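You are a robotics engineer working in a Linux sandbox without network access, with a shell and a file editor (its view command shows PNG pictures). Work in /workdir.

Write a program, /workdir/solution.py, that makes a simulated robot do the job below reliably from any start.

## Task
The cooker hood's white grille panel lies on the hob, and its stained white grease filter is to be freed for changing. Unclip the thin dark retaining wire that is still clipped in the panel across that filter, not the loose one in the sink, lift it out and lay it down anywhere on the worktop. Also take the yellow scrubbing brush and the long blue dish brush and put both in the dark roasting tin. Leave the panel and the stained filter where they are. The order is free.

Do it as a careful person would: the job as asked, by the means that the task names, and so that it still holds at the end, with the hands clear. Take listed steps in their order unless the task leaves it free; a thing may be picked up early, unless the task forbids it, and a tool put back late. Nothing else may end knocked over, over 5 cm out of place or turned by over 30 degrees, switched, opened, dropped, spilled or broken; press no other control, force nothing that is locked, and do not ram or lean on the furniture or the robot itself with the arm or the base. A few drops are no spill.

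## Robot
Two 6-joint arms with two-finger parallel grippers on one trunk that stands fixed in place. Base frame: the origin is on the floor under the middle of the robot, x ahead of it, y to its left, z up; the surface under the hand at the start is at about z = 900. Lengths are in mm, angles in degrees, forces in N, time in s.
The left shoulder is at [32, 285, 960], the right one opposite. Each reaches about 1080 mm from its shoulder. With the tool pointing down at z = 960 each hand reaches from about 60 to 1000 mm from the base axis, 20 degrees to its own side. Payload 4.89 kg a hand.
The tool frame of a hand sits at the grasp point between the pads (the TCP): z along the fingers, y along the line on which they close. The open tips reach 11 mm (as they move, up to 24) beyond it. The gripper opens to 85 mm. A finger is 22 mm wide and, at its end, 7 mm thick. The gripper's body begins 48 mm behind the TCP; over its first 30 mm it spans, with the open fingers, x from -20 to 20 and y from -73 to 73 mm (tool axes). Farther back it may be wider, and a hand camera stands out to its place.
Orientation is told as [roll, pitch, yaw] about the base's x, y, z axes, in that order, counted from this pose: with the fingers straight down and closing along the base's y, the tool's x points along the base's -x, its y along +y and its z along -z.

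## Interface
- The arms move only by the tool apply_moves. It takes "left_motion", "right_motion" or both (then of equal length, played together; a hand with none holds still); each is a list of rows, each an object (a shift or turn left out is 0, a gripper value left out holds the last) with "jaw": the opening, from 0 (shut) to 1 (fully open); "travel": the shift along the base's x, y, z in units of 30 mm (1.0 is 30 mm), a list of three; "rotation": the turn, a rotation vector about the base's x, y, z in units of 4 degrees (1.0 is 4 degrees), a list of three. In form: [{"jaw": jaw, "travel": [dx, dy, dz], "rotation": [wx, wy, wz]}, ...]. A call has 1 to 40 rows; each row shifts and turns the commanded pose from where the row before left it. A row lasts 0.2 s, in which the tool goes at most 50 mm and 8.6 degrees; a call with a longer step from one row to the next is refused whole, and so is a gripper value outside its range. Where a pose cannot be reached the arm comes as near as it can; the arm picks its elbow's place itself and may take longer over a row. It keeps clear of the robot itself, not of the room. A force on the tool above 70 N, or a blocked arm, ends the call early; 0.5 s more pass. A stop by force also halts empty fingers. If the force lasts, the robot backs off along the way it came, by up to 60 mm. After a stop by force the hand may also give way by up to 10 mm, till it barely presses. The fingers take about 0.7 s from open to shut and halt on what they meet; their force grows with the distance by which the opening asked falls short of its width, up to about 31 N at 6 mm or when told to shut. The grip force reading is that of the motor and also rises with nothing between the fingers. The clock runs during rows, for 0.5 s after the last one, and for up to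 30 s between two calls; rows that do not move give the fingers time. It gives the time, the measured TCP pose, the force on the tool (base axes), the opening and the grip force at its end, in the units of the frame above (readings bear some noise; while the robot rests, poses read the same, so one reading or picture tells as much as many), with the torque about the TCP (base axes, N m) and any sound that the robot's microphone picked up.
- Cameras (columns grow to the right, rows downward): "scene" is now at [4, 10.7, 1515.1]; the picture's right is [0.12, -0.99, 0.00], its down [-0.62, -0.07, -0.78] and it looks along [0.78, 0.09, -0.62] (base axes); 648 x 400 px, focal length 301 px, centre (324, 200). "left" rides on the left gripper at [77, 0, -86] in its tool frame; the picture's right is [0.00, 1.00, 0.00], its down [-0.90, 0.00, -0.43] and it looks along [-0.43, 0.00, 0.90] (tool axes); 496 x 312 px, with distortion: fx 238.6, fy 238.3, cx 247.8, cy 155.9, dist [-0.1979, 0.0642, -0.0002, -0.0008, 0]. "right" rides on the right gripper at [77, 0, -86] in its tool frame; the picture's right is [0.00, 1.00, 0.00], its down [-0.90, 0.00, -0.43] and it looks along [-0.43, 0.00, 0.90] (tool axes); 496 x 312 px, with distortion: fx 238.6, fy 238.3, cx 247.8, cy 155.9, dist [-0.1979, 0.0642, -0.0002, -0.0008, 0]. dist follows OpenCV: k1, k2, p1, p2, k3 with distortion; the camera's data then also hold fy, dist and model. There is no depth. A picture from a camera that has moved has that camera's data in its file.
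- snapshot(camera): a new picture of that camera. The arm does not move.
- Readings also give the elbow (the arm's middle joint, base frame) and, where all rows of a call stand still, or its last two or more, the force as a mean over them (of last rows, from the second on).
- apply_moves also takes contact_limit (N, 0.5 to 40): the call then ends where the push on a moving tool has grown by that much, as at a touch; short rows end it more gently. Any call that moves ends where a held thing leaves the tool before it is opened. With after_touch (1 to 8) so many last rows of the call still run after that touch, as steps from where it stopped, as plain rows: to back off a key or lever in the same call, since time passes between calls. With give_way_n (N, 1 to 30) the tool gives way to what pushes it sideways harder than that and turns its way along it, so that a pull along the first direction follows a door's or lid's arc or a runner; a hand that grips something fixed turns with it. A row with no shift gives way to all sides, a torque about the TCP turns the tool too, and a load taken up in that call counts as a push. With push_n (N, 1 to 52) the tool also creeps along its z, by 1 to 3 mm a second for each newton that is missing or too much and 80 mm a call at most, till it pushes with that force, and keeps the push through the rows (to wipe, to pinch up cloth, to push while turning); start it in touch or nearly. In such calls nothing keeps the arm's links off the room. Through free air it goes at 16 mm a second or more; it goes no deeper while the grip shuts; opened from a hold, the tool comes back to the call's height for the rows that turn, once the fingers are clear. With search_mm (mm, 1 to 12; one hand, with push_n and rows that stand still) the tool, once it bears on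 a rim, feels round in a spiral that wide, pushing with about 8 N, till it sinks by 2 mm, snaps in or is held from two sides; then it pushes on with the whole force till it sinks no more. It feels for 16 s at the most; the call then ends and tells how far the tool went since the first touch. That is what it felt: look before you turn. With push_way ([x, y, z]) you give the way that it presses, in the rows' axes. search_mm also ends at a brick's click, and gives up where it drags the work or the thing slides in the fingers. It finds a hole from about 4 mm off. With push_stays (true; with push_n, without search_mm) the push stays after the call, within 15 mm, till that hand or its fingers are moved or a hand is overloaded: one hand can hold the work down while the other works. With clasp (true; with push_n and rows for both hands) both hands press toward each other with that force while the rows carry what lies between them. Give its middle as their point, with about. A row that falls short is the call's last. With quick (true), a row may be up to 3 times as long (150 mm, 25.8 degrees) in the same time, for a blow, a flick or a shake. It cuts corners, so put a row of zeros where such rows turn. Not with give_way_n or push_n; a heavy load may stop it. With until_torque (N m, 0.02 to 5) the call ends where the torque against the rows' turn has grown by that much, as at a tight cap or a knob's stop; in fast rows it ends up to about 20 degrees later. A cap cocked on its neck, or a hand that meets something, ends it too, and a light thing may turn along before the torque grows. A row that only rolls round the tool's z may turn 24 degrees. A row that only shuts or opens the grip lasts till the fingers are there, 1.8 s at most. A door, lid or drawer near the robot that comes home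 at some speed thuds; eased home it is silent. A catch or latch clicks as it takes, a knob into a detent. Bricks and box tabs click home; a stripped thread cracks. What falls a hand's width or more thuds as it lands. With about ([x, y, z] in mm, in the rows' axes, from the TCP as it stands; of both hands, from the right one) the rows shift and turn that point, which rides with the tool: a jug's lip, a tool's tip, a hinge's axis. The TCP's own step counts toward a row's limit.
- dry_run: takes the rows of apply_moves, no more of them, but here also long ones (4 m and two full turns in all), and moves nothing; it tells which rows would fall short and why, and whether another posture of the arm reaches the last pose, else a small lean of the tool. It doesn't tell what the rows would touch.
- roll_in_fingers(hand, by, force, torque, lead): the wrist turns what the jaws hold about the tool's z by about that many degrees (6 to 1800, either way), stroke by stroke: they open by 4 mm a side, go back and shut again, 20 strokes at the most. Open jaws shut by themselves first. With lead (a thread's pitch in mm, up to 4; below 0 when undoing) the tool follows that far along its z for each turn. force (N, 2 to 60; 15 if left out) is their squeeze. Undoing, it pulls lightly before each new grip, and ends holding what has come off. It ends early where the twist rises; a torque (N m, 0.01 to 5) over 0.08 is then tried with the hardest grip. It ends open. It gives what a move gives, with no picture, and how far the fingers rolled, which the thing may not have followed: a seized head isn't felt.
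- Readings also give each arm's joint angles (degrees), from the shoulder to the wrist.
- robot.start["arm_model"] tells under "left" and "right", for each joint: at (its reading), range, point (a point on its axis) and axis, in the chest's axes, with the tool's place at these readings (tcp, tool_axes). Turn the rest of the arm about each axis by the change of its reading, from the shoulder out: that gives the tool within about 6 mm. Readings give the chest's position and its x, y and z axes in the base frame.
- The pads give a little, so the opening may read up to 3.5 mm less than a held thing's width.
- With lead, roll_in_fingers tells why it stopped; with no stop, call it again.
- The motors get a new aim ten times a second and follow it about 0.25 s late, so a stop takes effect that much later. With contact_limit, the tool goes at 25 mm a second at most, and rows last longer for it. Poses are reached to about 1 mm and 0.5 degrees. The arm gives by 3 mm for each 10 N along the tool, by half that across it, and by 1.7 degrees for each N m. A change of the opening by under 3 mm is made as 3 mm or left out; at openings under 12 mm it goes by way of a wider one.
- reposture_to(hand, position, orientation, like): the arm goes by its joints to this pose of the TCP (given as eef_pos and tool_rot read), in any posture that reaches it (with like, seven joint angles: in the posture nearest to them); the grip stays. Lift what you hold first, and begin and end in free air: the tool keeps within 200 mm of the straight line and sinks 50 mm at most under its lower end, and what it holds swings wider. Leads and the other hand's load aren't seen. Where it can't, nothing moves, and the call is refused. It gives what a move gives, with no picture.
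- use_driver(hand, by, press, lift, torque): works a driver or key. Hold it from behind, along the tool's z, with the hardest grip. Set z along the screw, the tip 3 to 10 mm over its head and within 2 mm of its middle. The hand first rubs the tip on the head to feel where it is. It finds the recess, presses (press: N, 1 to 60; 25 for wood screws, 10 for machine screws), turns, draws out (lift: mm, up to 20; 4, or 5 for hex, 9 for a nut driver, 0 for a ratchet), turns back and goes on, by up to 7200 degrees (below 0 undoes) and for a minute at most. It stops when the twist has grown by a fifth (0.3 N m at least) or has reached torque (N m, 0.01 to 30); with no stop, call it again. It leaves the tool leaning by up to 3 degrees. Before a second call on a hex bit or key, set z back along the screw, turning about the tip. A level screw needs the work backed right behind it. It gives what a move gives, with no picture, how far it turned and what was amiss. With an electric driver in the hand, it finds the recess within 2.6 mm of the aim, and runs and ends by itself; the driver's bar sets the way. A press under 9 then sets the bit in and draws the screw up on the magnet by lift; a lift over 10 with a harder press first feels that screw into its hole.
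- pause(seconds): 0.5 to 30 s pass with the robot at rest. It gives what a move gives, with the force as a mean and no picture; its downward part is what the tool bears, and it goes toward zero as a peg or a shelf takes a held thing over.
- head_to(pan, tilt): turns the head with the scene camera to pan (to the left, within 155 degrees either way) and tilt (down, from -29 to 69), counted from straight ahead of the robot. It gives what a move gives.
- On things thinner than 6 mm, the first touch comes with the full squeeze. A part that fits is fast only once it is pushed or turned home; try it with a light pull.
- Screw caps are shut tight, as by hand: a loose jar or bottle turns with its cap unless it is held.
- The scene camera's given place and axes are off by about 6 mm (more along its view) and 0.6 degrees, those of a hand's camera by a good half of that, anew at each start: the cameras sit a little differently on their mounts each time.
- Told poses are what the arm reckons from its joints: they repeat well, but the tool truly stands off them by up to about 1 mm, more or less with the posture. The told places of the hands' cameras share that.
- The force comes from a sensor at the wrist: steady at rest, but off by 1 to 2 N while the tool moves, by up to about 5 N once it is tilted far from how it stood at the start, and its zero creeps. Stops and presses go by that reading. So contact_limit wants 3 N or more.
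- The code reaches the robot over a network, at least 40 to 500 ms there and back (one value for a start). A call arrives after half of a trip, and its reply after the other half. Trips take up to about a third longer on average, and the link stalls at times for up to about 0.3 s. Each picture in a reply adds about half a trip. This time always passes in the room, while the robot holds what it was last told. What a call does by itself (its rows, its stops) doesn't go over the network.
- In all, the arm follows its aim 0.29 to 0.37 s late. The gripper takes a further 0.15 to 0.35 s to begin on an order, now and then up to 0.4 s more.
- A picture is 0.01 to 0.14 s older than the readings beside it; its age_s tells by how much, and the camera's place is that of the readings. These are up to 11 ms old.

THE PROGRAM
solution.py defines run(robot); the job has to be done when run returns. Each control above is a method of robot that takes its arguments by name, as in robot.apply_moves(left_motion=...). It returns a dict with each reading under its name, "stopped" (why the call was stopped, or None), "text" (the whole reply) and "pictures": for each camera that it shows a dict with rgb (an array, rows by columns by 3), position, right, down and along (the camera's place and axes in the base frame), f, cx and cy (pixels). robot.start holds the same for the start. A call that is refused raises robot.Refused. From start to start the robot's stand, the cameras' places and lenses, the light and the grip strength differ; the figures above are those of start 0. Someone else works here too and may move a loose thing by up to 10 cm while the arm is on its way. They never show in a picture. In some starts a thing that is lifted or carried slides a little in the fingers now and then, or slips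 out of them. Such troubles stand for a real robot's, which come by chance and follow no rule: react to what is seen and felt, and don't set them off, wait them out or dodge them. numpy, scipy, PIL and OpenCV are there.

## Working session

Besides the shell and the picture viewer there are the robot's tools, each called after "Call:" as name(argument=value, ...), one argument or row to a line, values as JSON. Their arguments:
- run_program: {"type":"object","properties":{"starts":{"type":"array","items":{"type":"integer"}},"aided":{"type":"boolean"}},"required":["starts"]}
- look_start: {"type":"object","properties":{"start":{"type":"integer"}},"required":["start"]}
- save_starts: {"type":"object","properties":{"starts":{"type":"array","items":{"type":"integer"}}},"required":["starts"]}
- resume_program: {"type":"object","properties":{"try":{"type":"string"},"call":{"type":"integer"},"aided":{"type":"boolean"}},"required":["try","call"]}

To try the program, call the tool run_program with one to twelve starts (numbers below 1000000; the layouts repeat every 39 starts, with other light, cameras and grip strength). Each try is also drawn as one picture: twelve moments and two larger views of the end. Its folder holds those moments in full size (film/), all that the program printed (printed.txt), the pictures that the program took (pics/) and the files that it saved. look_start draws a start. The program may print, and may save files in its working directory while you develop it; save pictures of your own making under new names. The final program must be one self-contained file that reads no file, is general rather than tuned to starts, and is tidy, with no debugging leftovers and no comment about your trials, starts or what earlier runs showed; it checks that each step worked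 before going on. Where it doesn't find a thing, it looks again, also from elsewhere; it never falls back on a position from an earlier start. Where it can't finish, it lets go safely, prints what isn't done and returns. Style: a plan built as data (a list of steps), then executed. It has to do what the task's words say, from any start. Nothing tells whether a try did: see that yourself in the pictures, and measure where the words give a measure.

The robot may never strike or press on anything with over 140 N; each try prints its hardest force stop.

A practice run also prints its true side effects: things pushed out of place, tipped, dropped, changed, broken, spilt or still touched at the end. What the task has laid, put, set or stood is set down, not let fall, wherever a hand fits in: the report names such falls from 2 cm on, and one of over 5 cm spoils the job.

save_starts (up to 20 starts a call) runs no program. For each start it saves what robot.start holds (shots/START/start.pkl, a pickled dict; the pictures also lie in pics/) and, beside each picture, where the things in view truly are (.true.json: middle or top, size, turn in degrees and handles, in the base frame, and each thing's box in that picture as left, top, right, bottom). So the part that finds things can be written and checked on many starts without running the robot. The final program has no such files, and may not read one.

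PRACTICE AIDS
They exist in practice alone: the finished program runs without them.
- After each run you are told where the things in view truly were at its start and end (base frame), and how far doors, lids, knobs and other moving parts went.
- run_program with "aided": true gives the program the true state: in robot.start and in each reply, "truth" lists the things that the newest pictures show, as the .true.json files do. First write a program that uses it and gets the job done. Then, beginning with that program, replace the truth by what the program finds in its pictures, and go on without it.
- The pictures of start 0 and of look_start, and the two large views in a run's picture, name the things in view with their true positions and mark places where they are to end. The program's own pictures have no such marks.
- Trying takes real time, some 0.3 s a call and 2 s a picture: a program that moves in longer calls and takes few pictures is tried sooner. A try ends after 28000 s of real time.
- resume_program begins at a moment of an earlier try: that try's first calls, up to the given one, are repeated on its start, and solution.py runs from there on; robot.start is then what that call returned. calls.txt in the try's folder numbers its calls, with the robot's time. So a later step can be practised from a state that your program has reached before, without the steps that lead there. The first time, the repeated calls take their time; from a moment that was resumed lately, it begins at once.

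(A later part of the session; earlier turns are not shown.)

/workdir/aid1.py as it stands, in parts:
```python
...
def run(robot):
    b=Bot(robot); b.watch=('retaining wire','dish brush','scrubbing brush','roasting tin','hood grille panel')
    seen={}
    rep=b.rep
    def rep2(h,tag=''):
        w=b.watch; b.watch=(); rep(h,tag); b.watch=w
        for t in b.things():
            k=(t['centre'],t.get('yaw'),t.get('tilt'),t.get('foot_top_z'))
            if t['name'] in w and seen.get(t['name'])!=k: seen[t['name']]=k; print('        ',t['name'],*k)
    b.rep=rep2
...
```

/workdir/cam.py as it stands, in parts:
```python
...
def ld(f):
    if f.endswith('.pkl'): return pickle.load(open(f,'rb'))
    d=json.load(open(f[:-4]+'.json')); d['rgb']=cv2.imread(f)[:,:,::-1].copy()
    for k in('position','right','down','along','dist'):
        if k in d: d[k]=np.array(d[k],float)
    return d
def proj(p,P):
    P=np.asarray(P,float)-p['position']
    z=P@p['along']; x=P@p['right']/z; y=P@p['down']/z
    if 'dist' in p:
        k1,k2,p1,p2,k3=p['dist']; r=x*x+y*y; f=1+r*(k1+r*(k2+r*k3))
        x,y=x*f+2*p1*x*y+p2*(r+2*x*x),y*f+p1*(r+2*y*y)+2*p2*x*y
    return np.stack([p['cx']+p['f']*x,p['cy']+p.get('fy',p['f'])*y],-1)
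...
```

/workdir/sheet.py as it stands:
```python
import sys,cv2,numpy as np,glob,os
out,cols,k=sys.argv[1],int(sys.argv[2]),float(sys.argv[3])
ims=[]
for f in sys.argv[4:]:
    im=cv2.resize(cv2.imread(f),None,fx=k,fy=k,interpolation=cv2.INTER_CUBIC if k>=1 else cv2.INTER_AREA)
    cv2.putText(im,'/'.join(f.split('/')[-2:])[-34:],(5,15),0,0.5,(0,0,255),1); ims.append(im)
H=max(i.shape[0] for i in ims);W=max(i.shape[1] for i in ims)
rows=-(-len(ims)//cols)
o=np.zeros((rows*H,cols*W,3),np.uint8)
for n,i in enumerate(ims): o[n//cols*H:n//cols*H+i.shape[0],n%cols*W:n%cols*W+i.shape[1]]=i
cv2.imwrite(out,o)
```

View /workdir/v/a.png

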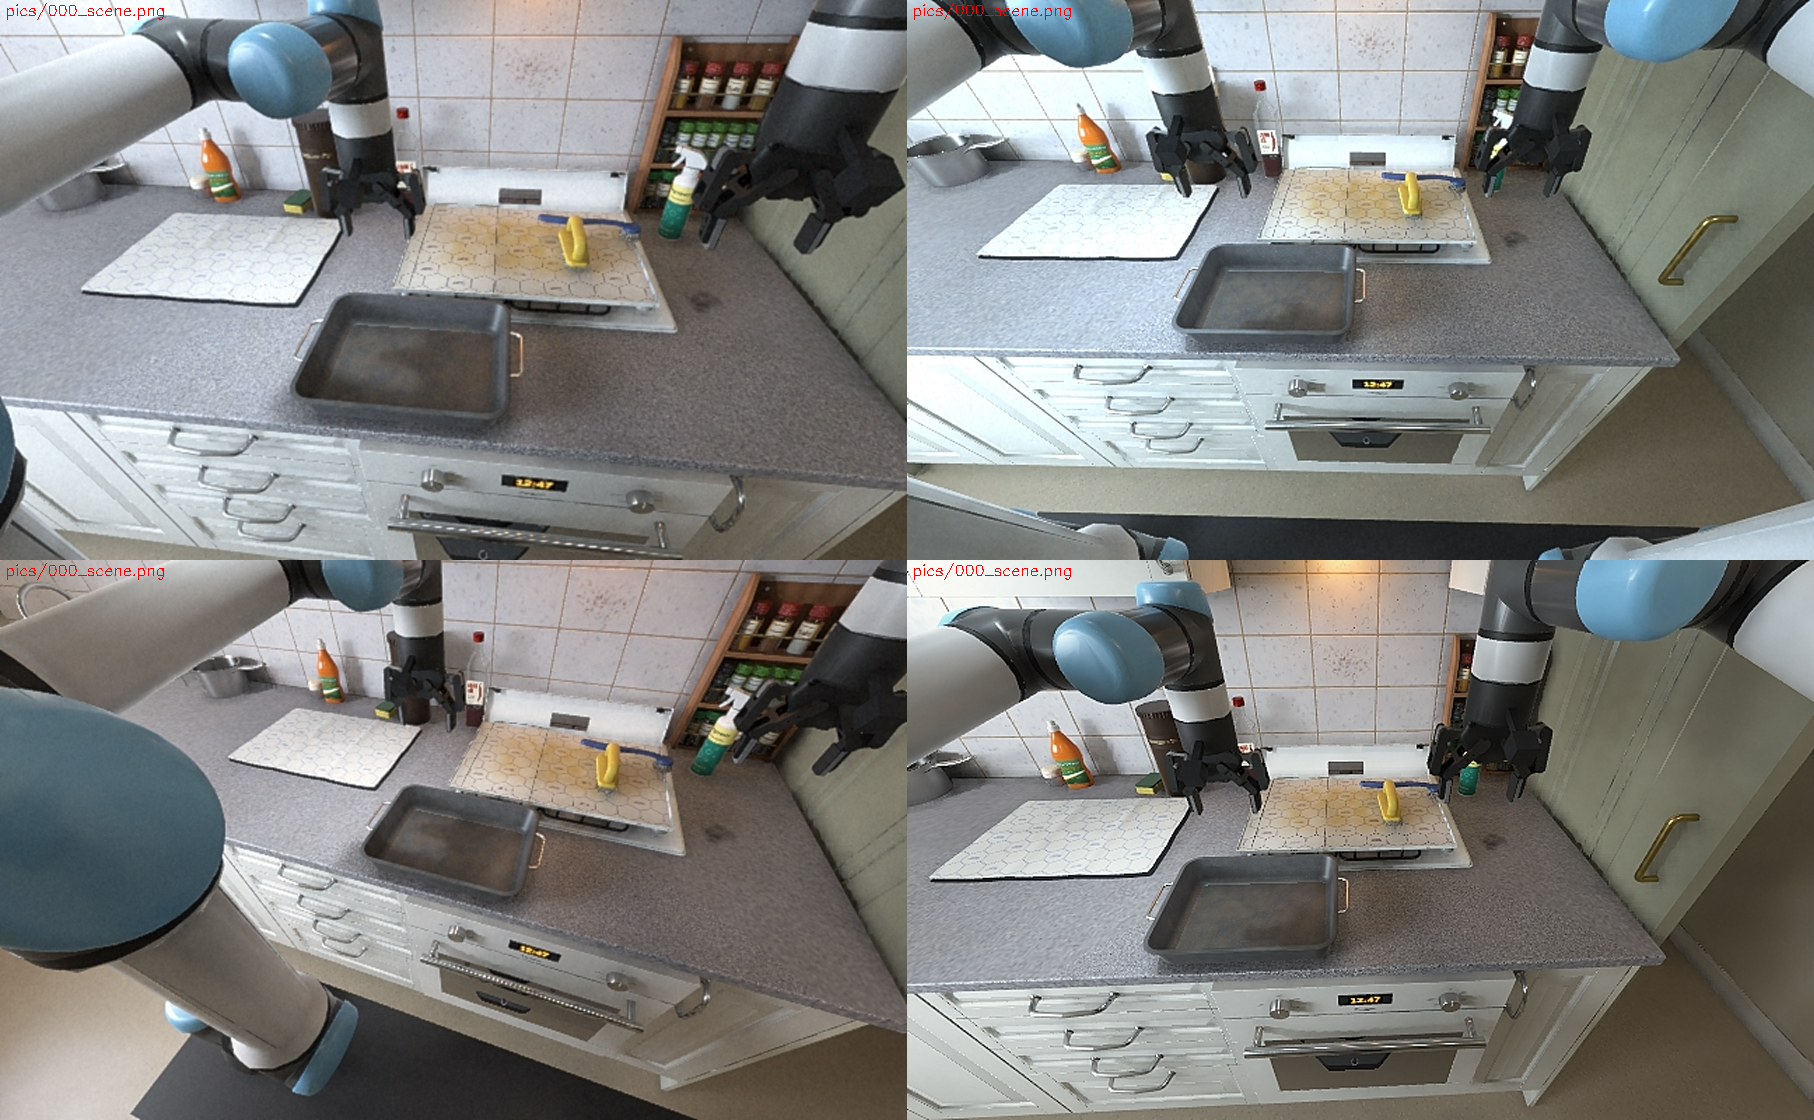

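```bash
cd /workdir; python3 sheet.py v/a.png 4 1.0 runs/012_start7/s_*_left.png runs/012_start7/s_*_right.png; python3 - <<'E'
import pickle,glob
for s in range(0,39,1):
    d=pickle.load(open(f'shots/{s}/start.pkl','rb'))
    p=d['pictures']
    print(s,d['left_eef_pos'],d['left_tool_rot'],d['right_eef_pos'],d['right_tool_rot'],d['head pan, tilt'],[round(p[c]['f']) for c in('scene','left','right')],p['scene']['rgb'].shape[:2],p['left']['rgb'].shape[:2], 'dist' in p['scene']) if s%3==0 else None
E
```

```text
0 [529.6, 184.4, 1187.2] [-0.1, -0.1, 0.3] [398.0, -257.3, 1278.3] [0.0, -0.1, 0.0] [6.8, 38.4] [301, 239, 239] (400, 648) (312, 496) False
3 [462.2, 107.0, 1205.1] [0.0, 0.0, 0.0] [429.7, -199.9, 1264.5] [0.0, 0.0, 0.1] [12.9, 48.6] [281, 239, 239] (400, 648) (312, 496) False
6 [379.1, 82.0, 1221.3] [0.0, 0.0, 0.0] [507.9, -237.8, 1204.5] [0.0, 0.0, 0.0] [-1.9, 36.3] [268, 239, 239] (400, 648) (312, 496) False
9 [375.8, 97.0, 1260.5] [0.0, 0.0, 0.0] [484.6, -280.2, 1196.9] [0.0, 0.1, 0.1] [12.6, 37.1] [247, 239, 239] (400, 648) (312, 496) False
12 [370.7, 115.9, 1251.1] [0.0, 0.0, 0.0] [480.8, -288.5, 1215.3] [0.0, 0.0, -0.1] [-8.6, 46.4] [260, 239, 239] (400, 648) (312, 496) False
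15 [520.5, 207.6, 1191.0] [0.0, 0.0, -0.1] [499.1, -256.7, 1190.0] [0.1, 0.1, -0.1] [3.9, 48.1] [249, 239, 239] (400, 648) (312, 496) False
18 [461.4, 112.5, 1187.7] [0.0, 0.0, 0.0] [420.5, -217.7, 1257.7] [0.0, 0.1, 0.0] [11.5, 37.6] [277, 239, 239] (400, 648) (312, 496) False
21 [361.3, 142.0, 1285.8] [0.0, 0.0, 0.0] [352.8, -160.7, 1289.3] [0.1, 0.0, 0.1] [6.5, 36.5] [261, 239, 239] (400, 648) (312, 496) False
24 [446.8, 158.1, 1234.0] [0.0, -0.1, -0.1] [493.1, -266.5, 1207.2] [-0.1, -0.1, -0.1] [1.7, 43.2] [316, 239, 239] (400, 648) (312, 496) False
27 [523.6, 199.5, 1190.1] [0.0, 0.0, 0.0] [448.3, -154.6, 1222.1] [0.0, -0.1, 0.0] [16.1, 45.5] [302, 239, 239] (400, 648) (312, 496) False
30 [454.8, 133.8, 1183.8] [0.0, 0.0, 0.0] [519.9, -210.1, 1193.8] [0.0, 0.0, 0.0] [13.3, 44.5] [322, 239, 239] (400, 648) (312, 496) False
33 [373.8, 104.9, 1252.1] [0.0, 0.1, 0.0] [521.1, -206.1, 1202.7] [0.0, 0.1, 0.0] [7.7, 43.3] [242, 239, 239] (400, 648) (312, 496) False
36 [372.4, 108.6, 1258.7] [0.1, 0.1, 0.1] [445.7, -163.0, 1211.8] [0.1, 0.0, 0.0] [8.7, 46.3] [322, 239, 239] (400, 648) (312, 496) False
```

View /workdir/v/a.png

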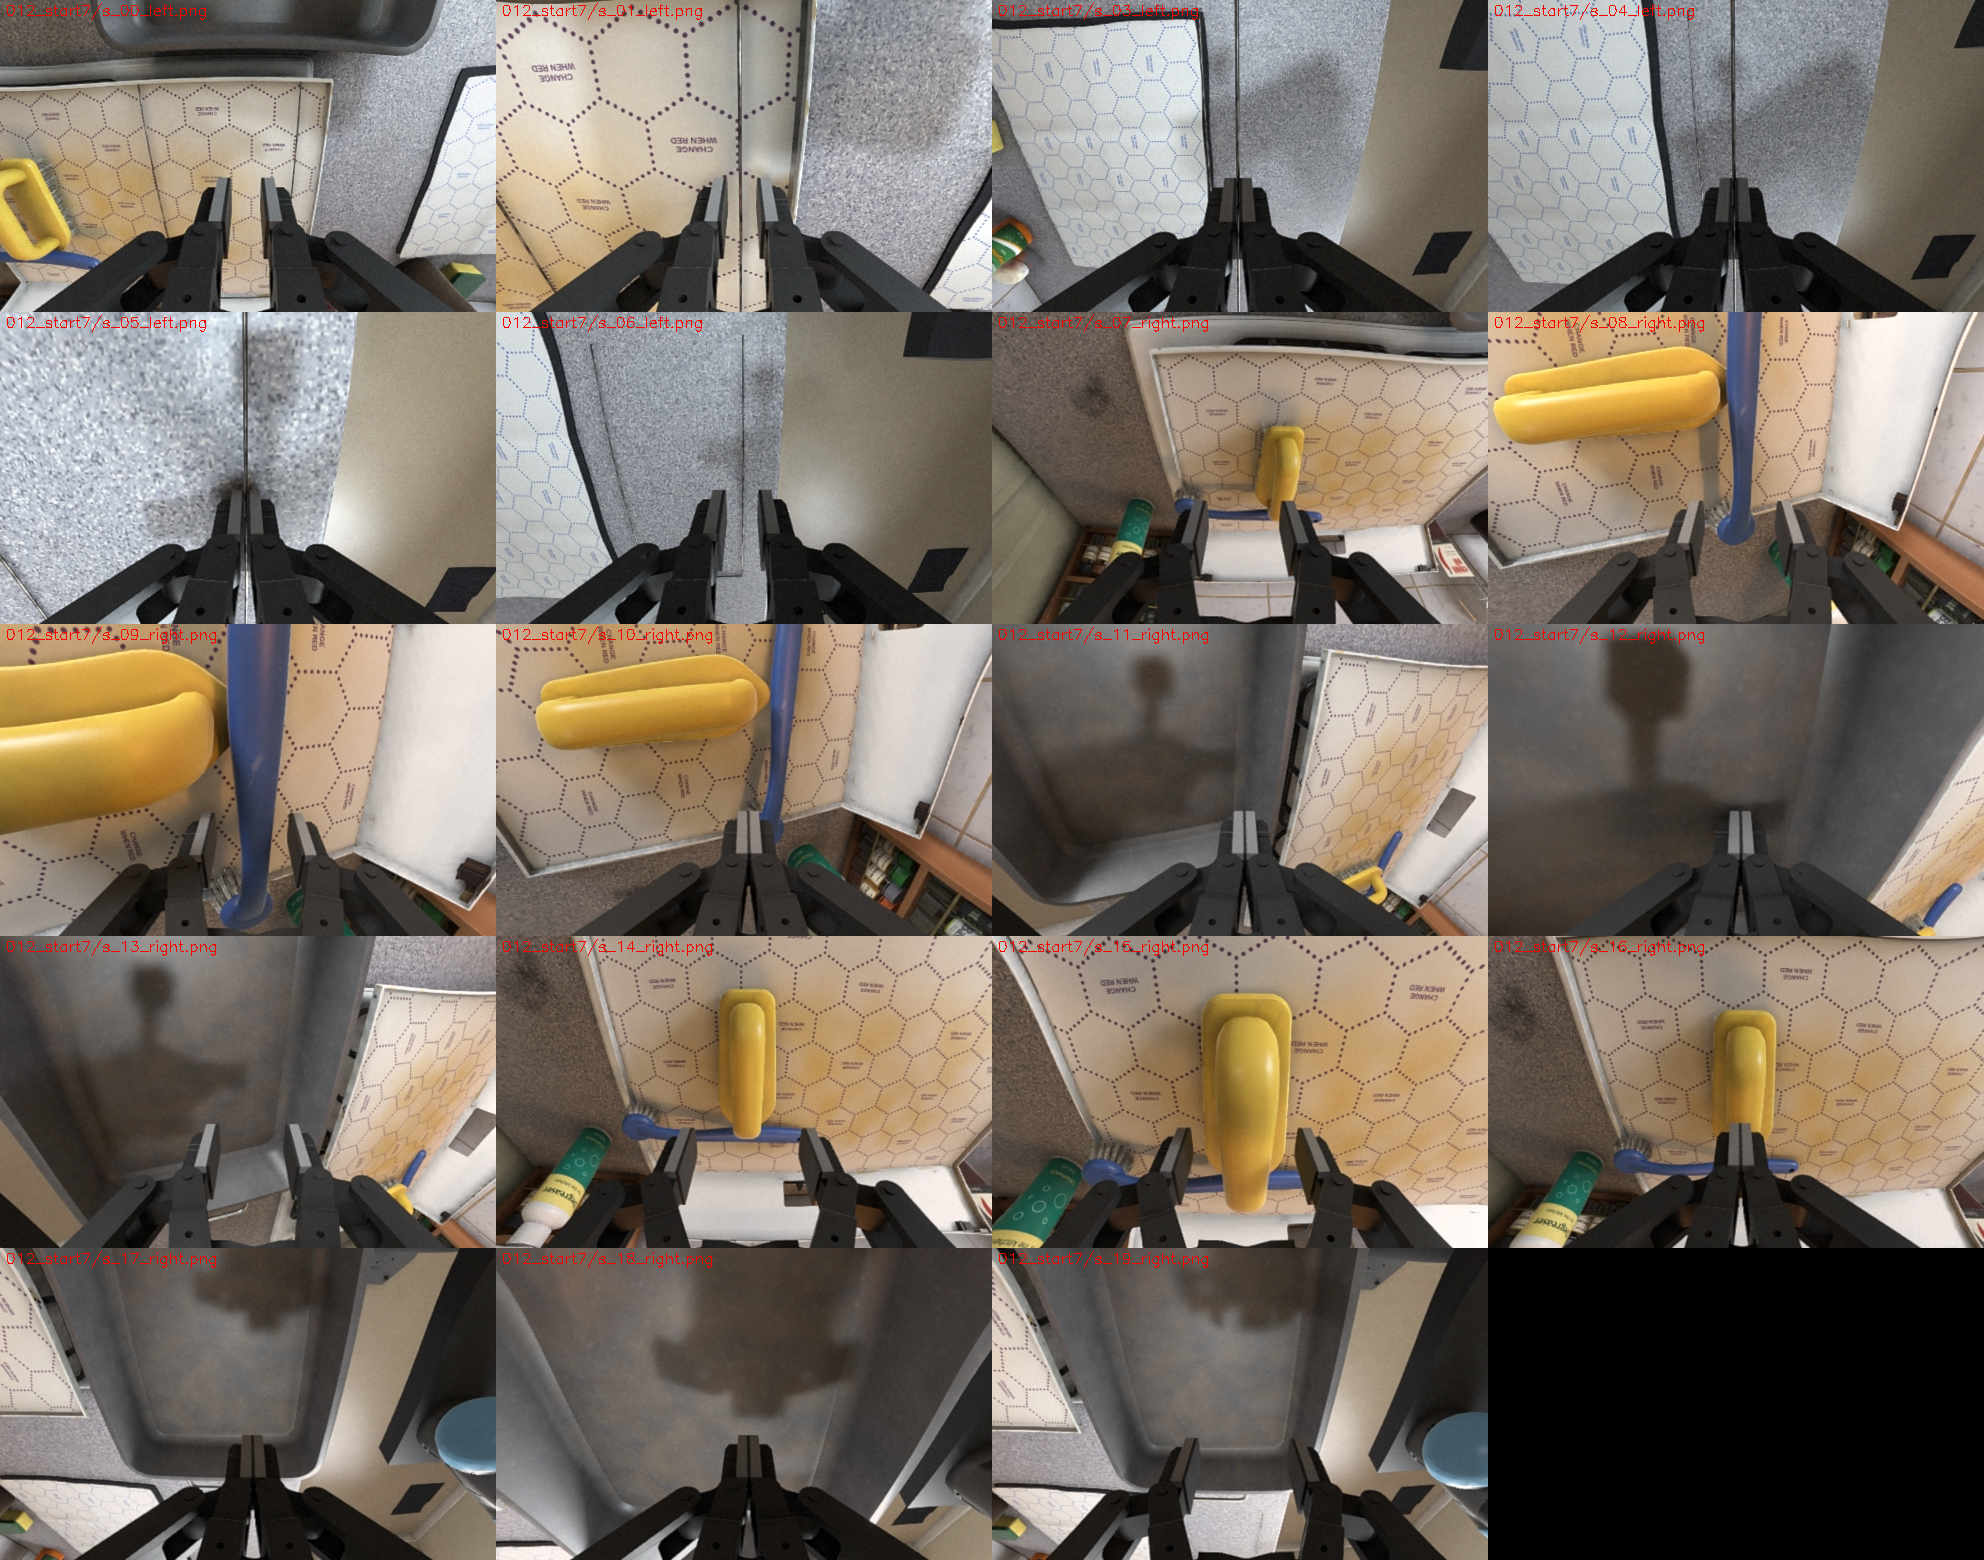

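```bash
cd /workdir; cat > feat.py <<'E'
import sys,cv2,numpy as np,glob
from cam import *
fs=sys.argv[1:]
rows=[]
for f in fs:
    im=cv2.imread(f); I=cv2.GaussianBlur(im.astype(np.float32),(0,0),.8); B,G,R=[np.log(I[...,i]+8) for i in range(3)]
    y=np.clip((G-B)/1.5,0,1); y2=np.clip((2*G-R-B)/1.2,0,1); b=np.clip((B-G+.2)/.9,0,1)
    t=[im]+[cv2.applyColorMap((a*255).astype(np.uint8),cv2.COLORMAP_TURBO) for a in(y,y2,b)]
    rows.append(np.hstack([cv2.resize(a,(496,312)) for a in t]))
cv2.imwrite('v/a.png',np.vstack(rows))
E
python3 feat.py runs/012_start{2,4,6}/s_07_right.png runs/012_start8/s_08_right.png runs/012_start3/s_14_right.png shots/14/pics/000_scene.png
```

```text
(no output)
```

View /workdir/v/a.png

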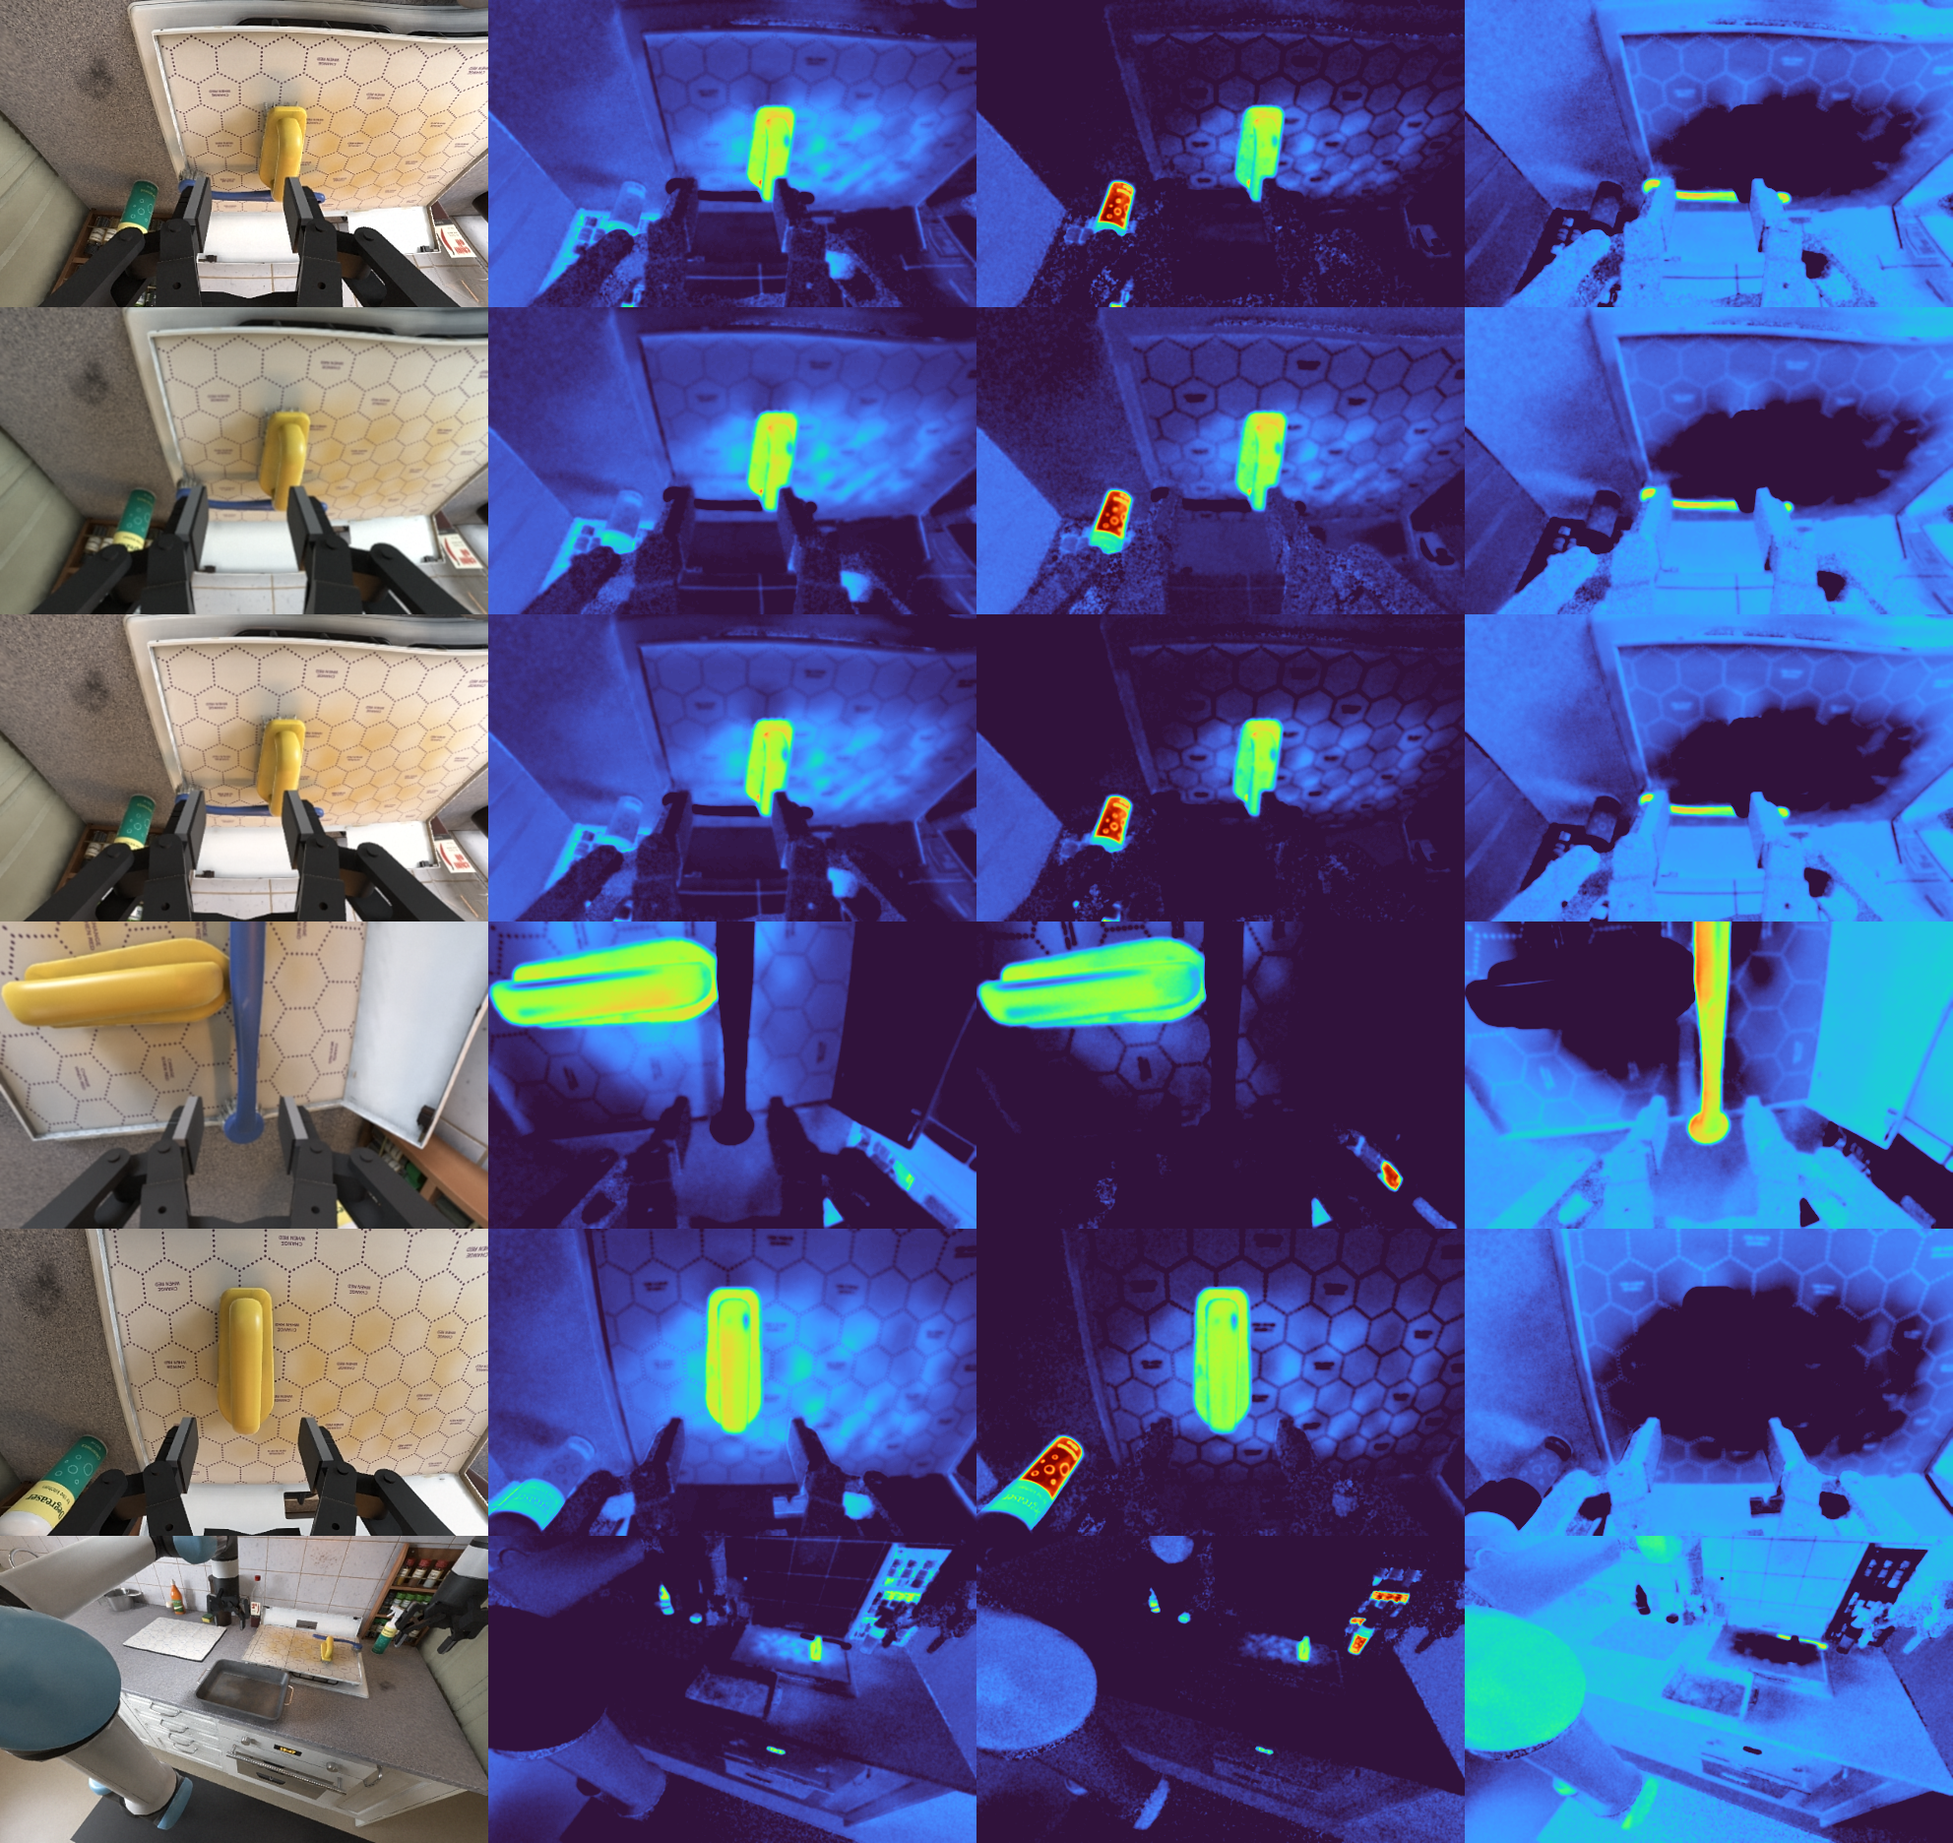

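```bash
cd /workdir; python3 sheet.py v/a.png 3 1.0 runs/012_start4/pics/0*_scene.png $(ls runs/012_start6/pics/*_scene.png | tail -3); python3 - <<'E'
import pickle,json
d=pickle.load(open('shots/0/start.pkl','rb'))
print(json.dumps(d['arm_model'],default=lambda a:a.tolist())[:2500]); print([k for k in d])
E
```

```text
{"left": {"at": [11.82, 2.39, 0.0, 81.16, 83.68, 89.93, 12.13], "range": [[-170.0, 170.0], [-95.0, 112.0], [0.0, 0.0], [2.0, 164.0], [-66.0, 273.0], [-170.0, 170.0], [-175.0, 175.0]], "point": [[60.0, 420.0, 0.0], [31.7, 284.9, 0.0], [31.7, 284.9, 0.0], [75.9, 409.5, 424.6], [457.2, 329.8, 468.7], [431.1, 205.4, 468.7], [529.2, 184.8, 369.0]], "axis": [[0.0, 0.0, -1.0], [0.2048, 0.9788, 0.0], [0.0, 0.0, 0.0], [0.2048, 0.9788, 0.0], [-0.2048, -0.9788, 0.0], [0.9788, -0.2048, 0.0024], [-0.0021, 0.0017, 1.0]], "slides": [false, false, false, false, false, false, false], "tcp": [529.5, 184.6, 226.9], "tool_axes": [[-1.0, -0.0054, -0.0021], [-0.0054, 1.0, -0.0017], [0.0021, -0.0017, -1.0]]}, "right": {"at": [4.77, -15.27, 0.0, 82.74, 67.54, 89.98, 4.75], "range": [[-170.0, 170.0], [-95.0, 112.0], [0.0, 0.0], [2.0, 164.0], [-66.0, 273.0], [-170.0, 170.0], [-175.0, 175.0]], "point": [[60.0, -420.0, 0.0], [48.5, -282.5, 0.0], [48.5, -282.5, 0.0], [-52.1, -422.3, 410.0], [308.7, -392.2, 560.2], [298.1, -265.7, 560.2], [397.9, -257.3, 460.3]], "axis": [[0.0, 0.0, 1.0], [-0.0832, 0.9965, 0.0], [0.0, 0.0, 0.0], [-0.0832, 0.9965, 0.0], [0.0832, -0.9965, 0.0], [-0.9965, -0.0832, -0.0013], [0.0012, 0.0004, -1.0]], "slides": [false, false, false, false, false, false, false], "tcp": [398.1, -257.2, 318.3], "tool_axes": [[-1.0, -0.0003, -0.0012], [-0.0003, 1.0, 0.0004], [0.0012, 0.0004, -1.0]]}}
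['stopped', 'text', 'time_s', 'left_eef_pos', 'left_tool_rot', 'left_ft_force', 'left_moment', 'left_opening', 'left_finger_force', 'left_joint angles', 'left_elbow', 'right_eef_pos', 'right_tool_rot', 'right_ft_force', 'right_moment', 'right_opening', 'right_finger_force', 'right_joint angles', 'right_elbow', 'chest position', 'chest axes', 'head pan, tilt', 'pictures', 'arm_model']
```

View /workdir/v/a.png

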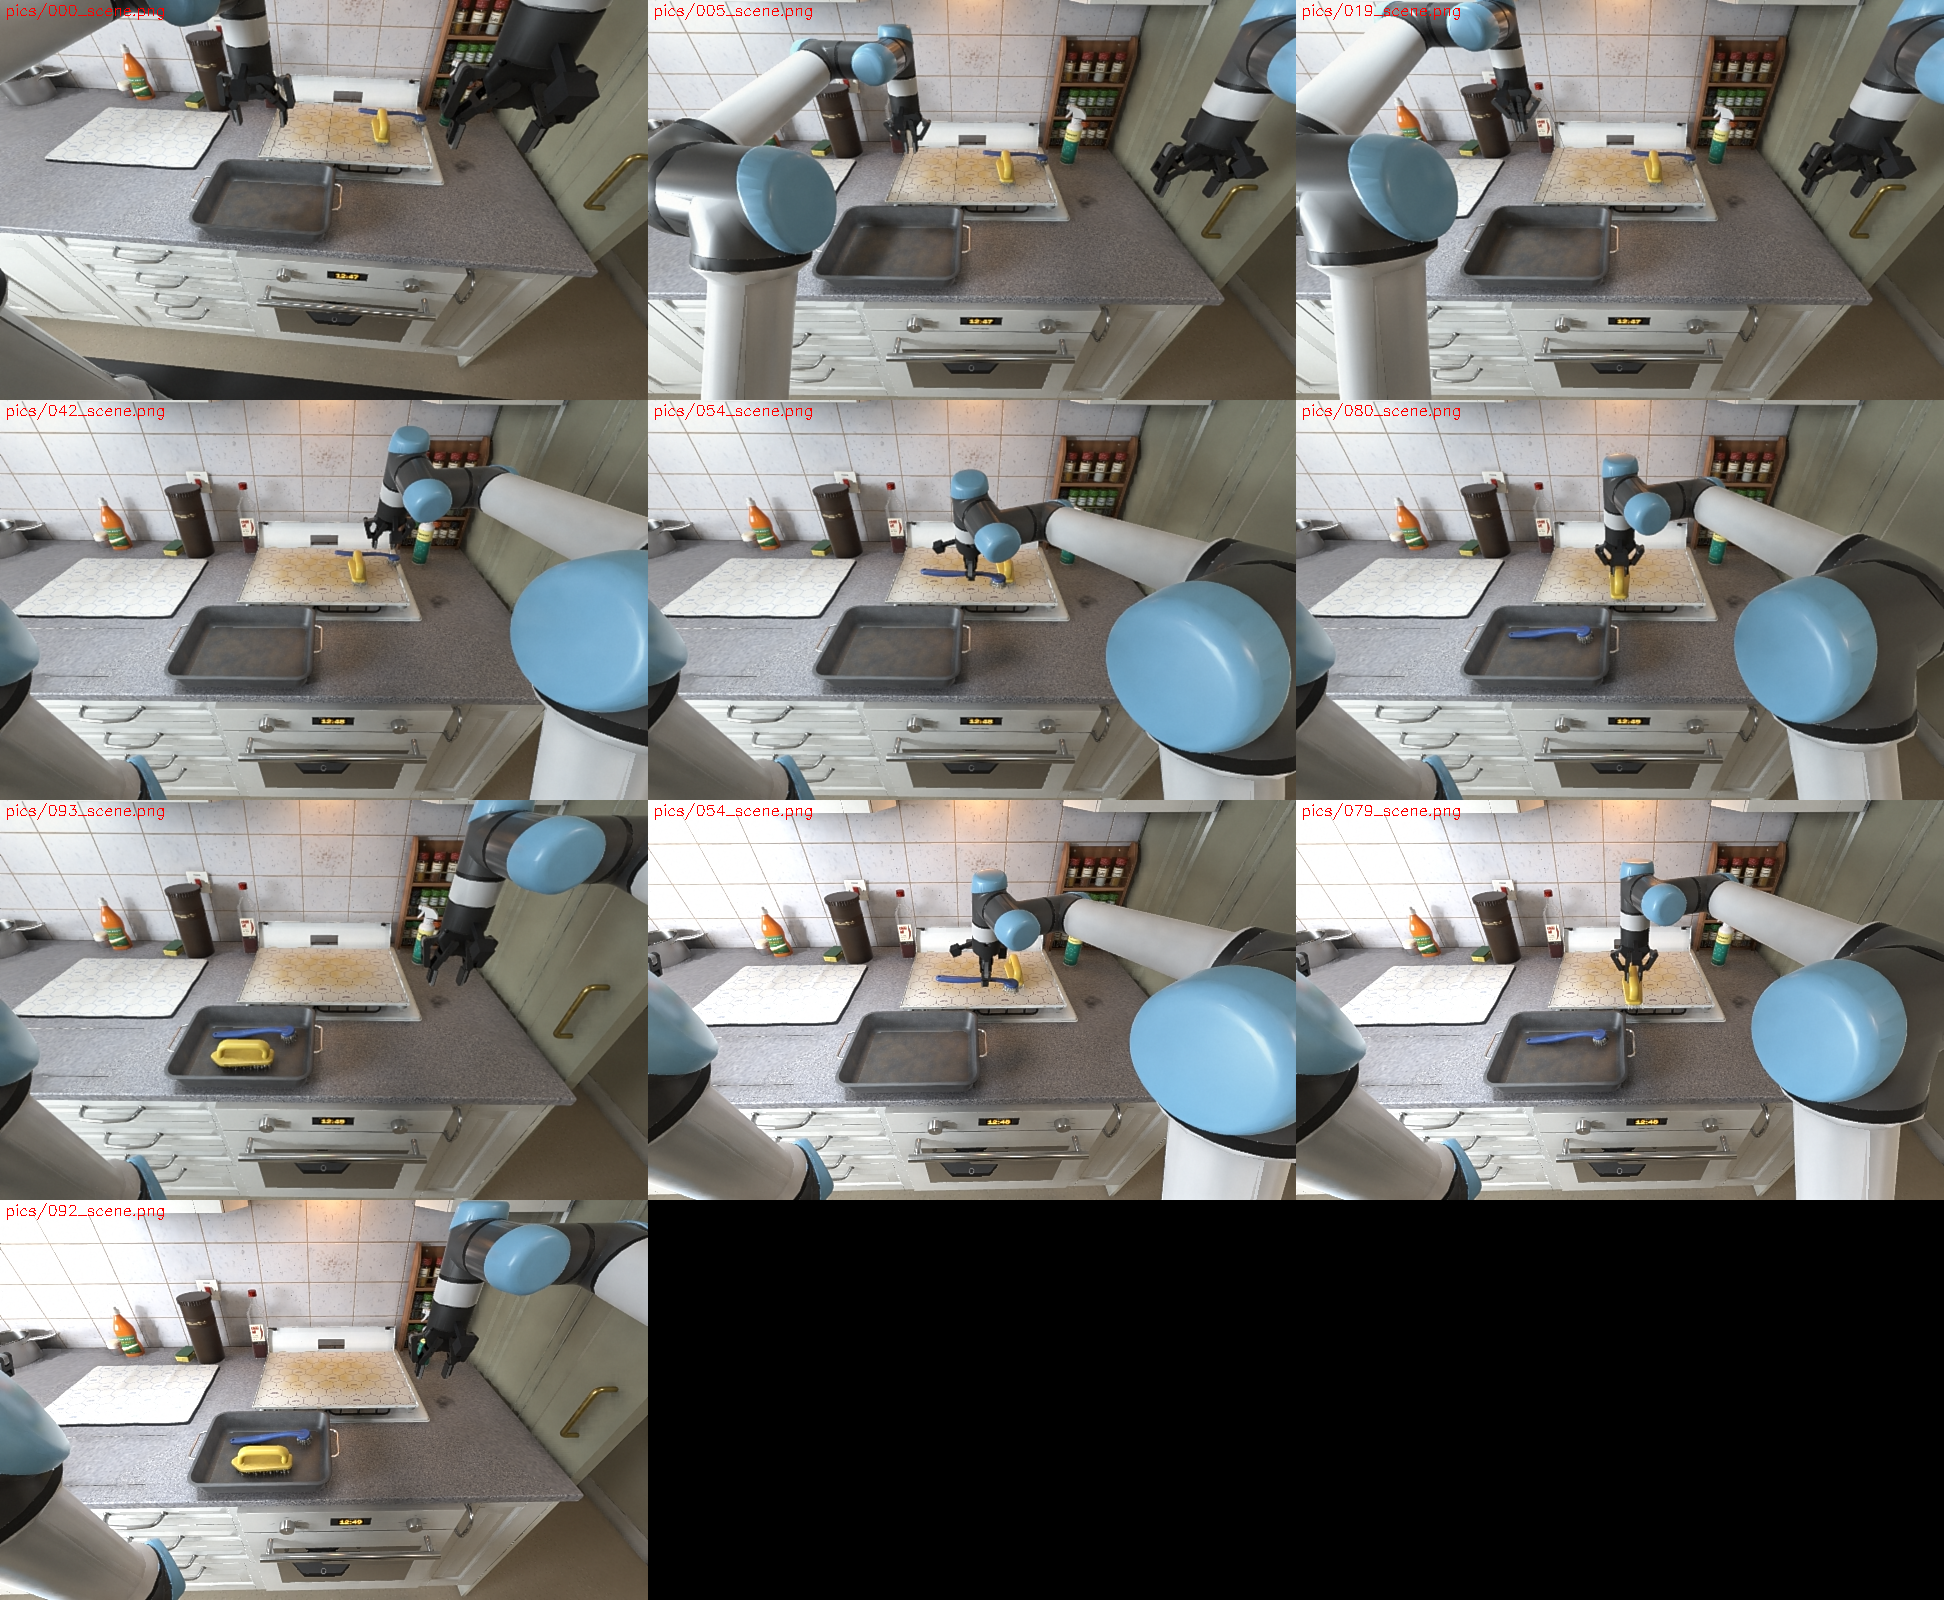

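```bash
cd /workdir; cat > hull2.py <<'E'
import sys,glob,cv2,numpy as np
from cam import *
def feats(rgb):
    I=np.log(cv2.GaussianBlur(rgb.astype(np.float32),(0,0),.6)+8); R,G,B=I[...,0],I[...,1],I[...,2]
    return np.minimum(2*G-R-B+.3,G-B),B-G,I.mean(2)
def tr(p,n):
    T=p.get('truth') or []
    T=T['things'] if isinstance(T,dict) else T
    for t in T:
        if t['name']==n: return t
if __name__=='__main__':
  for name,c0,box in(('scrubbing brush',(837,-170,991),((-95,95),(-45,45),(-45,50))),('dish brush',(917,-217,990),((-45,45),(-140,140),(-35,35)))):
    g=np.stack(np.meshgrid(*[np.arange(a,b,1.5) for a,b in box],indexing='ij'),-1)
    yes=np.zeros(g.shape[:3]);no=yes.copy();n=0
    for f in sorted(glob.glob('runs/00[78]*/s_*.pkl')+glob.glob('runs/01*_start0/s_*.pkl')):
        p=ld(f); t=tr(p,name)
        if not t or 'dist' not in p or np.abs(np.array(t['centre'])-c0).max()>1: continue
        y,b,l=feats(p['rgb']); mine,other=(y>.62,b>.2) if name[0]=='s' else (b>.2,y>.62)
        hid=cv2.dilate(((l<np.log(50))&~mine|other).astype(np.uint8),np.ones((3,3)))>0; hid[185:]|=~mine[185:]
        uv=np.round(proj(p,g+c0)).astype(int); ok=(uv>=0).all(-1)&(uv[...,0]<496)&(uv[...,1]<312)
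        u,v=np.clip(uv[...,0],0,495),np.clip(uv[...,1],0,311)
        yes+=ok&mine[v,u]; no+=ok&~mine[v,u]&~hid[v,u]; n+=1; print(name,f,p['position'].round(),mine.sum())
    H=(no<=1)&(yes>=3)
    ims=[]
    for ax in range(3):
        a=H.sum(ax); a=(np.clip(a/ max(a.max(),1),0,1)**.4*255).astype(np.uint8)
        o=[i for i in range(3) if i!=ax]
        if a.shape[0]>a.shape[1]: a=a.T; o=o[::-1]
        a=cv2.cvtColor(cv2.resize(a,None,fx=6,fy=6,interpolation=0),8)
        for k in range(-140,141,10):
            for j in(0,1):
                q=int((k-box[o[j]][0])*4+3)
                if 0<=q<a.shape[j]:
                    if j: a[:,q]=(0,0,255) if k==0 else (120,60,0); cv2.putText(a,str(k),(q,10),0,.35,(0,255,0)) if k%20==0 else 0
                    else: a[q]=(0,0,255) if k==0 else (120,60,0); cv2.putText(a,'xyz'[o[0]]+str(k),(0,q),0,.35,(0,255,0))
        ims.append(cv2.copyMakeBorder(a,0,4,0,1130-a.shape[1],0))
    cv2.imwrite(f'v/h_{name[0]}.png',np.vstack(ims))
  a,b=cv2.imread('v/h_s.png')[:,:770],cv2.imread('v/h_d.png'); H=max(len(a),len(b))
  cv2.imwrite('v/a.png',np.hstack([cv2.copyMakeBorder(i,0,H-len(i),0,0,0) for i in(a,b)]))
E
python3 hull2.py
```

```text
scrubbing brush runs/007_start0/s_00_right.pkl [ 553. -180. 1176.] 980
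scrubbing brush runs/007_start0/s_02_right.pkl [ 435.  -54. 1150.] 10
scrubbing brush runs/007_start0/s_03_right.pkl [ 400.   17. 1098.] 13
scrubbing brush runs/007_start0/s_04_left.pkl [ 520.  483. 1286.] 26
scrubbing brush runs/007_start0/s_05_right.pkl [ 682. -219. 1235.] 4325
scrubbing brush runs/007_start0/s_06_right.pkl [ 806. -240. 1179.] 10359
scrubbing brush runs/007_start0/s_07_right.pkl [ 892. -163. 1166.] 12872
scrubbing brush runs/007_start0/s_08_right.pkl [ 522. -300. 1336.] 1633
scrubbing brush runs/008_start0/s_00_right.pkl [ 598. -220. 1204.] 3059
scrubbing brush runs/008_start0/s_01_right.pkl [ 667. -230. 1086.] 8850
scrubbing brush runs/008_start0/s_02_right.pkl [ 715. -269. 1026.] 8808
scrubbing brush runs/008_start0/s_03_right.pkl [ 829. -382. 1086.] 6198
scrubbing brush runs/008_start0/s_04_right.pkl [ 850. -410. 1161.] 4616
scrubbing brush runs/008_start0/s_05_right.pkl [ 860. -319. 1209.] 6090
scrubbing brush runs/008_start0/s_06_right.pkl [ 780. -234. 1213.] 7311
scrubbing brush runs/008_start0/s_07_left.pkl [ 735.  100. 1131.] 3686
scrubbing brush runs/008_start0/s_08_left.pkl [ 792.   88. 1047.] 3469
scrubbing brush runs/008_start0/s_09_left.pkl [ 428.  150. 1333.] 0
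scrubbing brush runs/010_start0/s_00_left.pkl [ 673.  126. 1216.] 4307
scrubbing brush runs/010_start0/s_01_left.pkl [ 734.  187. 1076.] 0
scrubbing brush runs/010_start0/s_03_left.pkl [ 599.  483. 1276.] 136
scrubbing brush runs/010_start0/s_04_left.pkl [ 555.  523. 1196.] 0
scrubbing brush runs/010_start0/s_05_left.pkl [ 421.  524. 1010.] 0
scrubbing brush runs/010_start0/s_06_left.pkl [ 421.  524. 1190.] 0
scrubbing brush runs/010_start0/s_07_right.pkl [ 598. -219. 1205.] 2871
scrubbing brush runs/010_start0/s_08_right.pkl [ 882. -157. 1168.] 13266
scrubbing brush runs/010_start0/s_09_right.pkl [ 898. -157. 1086.] 26462
scrubbing brush runs/010_start0/s_10_right.pkl [ 848. -156. 1160.] 9566
scrubbing brush runs/010_start0/s_11_right.pkl [ 544.  219. 1134.] 427
scrubbing brush runs/010_start0/s_12_right.pkl [ 545.  221. 1015.] 0
scrubbing brush runs/010_start0/s_13_right.pkl [ 524.  236. 1132.] 83
scrubbing brush runs/010_start0/s_14_right.pkl [ 750. -170. 1200.] 7366
scrubbing brush runs/010_start0/s_15_right.pkl [ 750. -170. 1114.] 15927
scrubbing brush runs/011_start0/s_00_left.pkl [ 734.  187. 1060.] 0
dish brush runs/007_start0/s_00_right.pkl [ 553. -180. 1176.] 394
dish brush runs/007_start0/s_02_right.pkl [ 435.  -54. 1150.] 0
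dish brush runs/007_start0/s_03_right.pkl [ 400.   17. 1098.] 0
dish brush runs/007_start0/s_04_left.pkl [ 520.  483. 1286.] 3
dish brush runs/007_start0/s_05_right.pkl [ 682. -219. 1235.] 1690
dish brush runs/007_start0/s_06_right.pkl [ 806. -240. 1179.] 4698
dish brush runs/007_start0/s_07_right.pkl [ 892. -163. 1166.] 6047
dish brush runs/007_start0/s_08_right.pkl [ 522. -300. 1336.] 599
dish brush runs/008_start0/s_00_right.pkl [ 598. -220. 1204.] 1148
dish brush runs/008_start0/s_01_right.pkl [ 667. -230. 1086.] 1724
dish brush runs/008_start0/s_02_right.pkl [ 715. -269. 1026.] 2796
dish brush runs/008_start0/s_03_right.pkl [ 829. -382. 1086.] 4816
dish brush runs/008_start0/s_04_right.pkl [ 850. -410. 1161.] 2384
dish brush runs/008_start0/s_05_right.pkl [ 860. -319. 1209.] 4312
dish brush runs/008_start0/s_06_right.pkl [ 780. -234. 1213.] 3261
dish brush runs/008_start0/s_07_left.pkl [ 735.  100. 1131.] 756
dish brush runs/008_start0/s_08_left.pkl [ 792.   88. 1047.] 692
dish brush runs/008_start0/s_09_left.pkl [ 428.  150. 1333.] 0
dish brush runs/010_start0/s_00_left.pkl [ 673.  126. 1216.] 804
dish brush runs/010_start0/s_01_left.pkl [ 734.  187. 1076.] 21
dish brush runs/010_start0/s_03_left.pkl [ 599.  483. 1276.] 1
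dish brush runs/010_start0/s_04_left.pkl [ 555.  523. 1196.] 4
dish brush runs/010_start0/s_05_left.pkl [ 421.  524. 1010.] 1
dish brush runs/010_start0/s_06_left.pkl [ 421.  524. 1190.] 0
dish brush runs/010_start0/s_07_right.pkl [ 598. -219. 1205.] 647
dish brush runs/010_start0/s_08_right.pkl [ 882. -157. 1168.] 5912
dish brush runs/010_start0/s_09_right.pkl [ 898. -157. 1086.] 13228
dish brush runs/011_start0/s_00_left.pkl [ 734.  187. 1060.] 51/workdir/hull2.py:20: RuntimeWarning: invalid value encountered in cast
  uv=np.round(proj(p,g+c0)).astype(int); ok=(uv>=0).all(-1)&(uv[...,0]<496)&(uv[...,1]<312)
```

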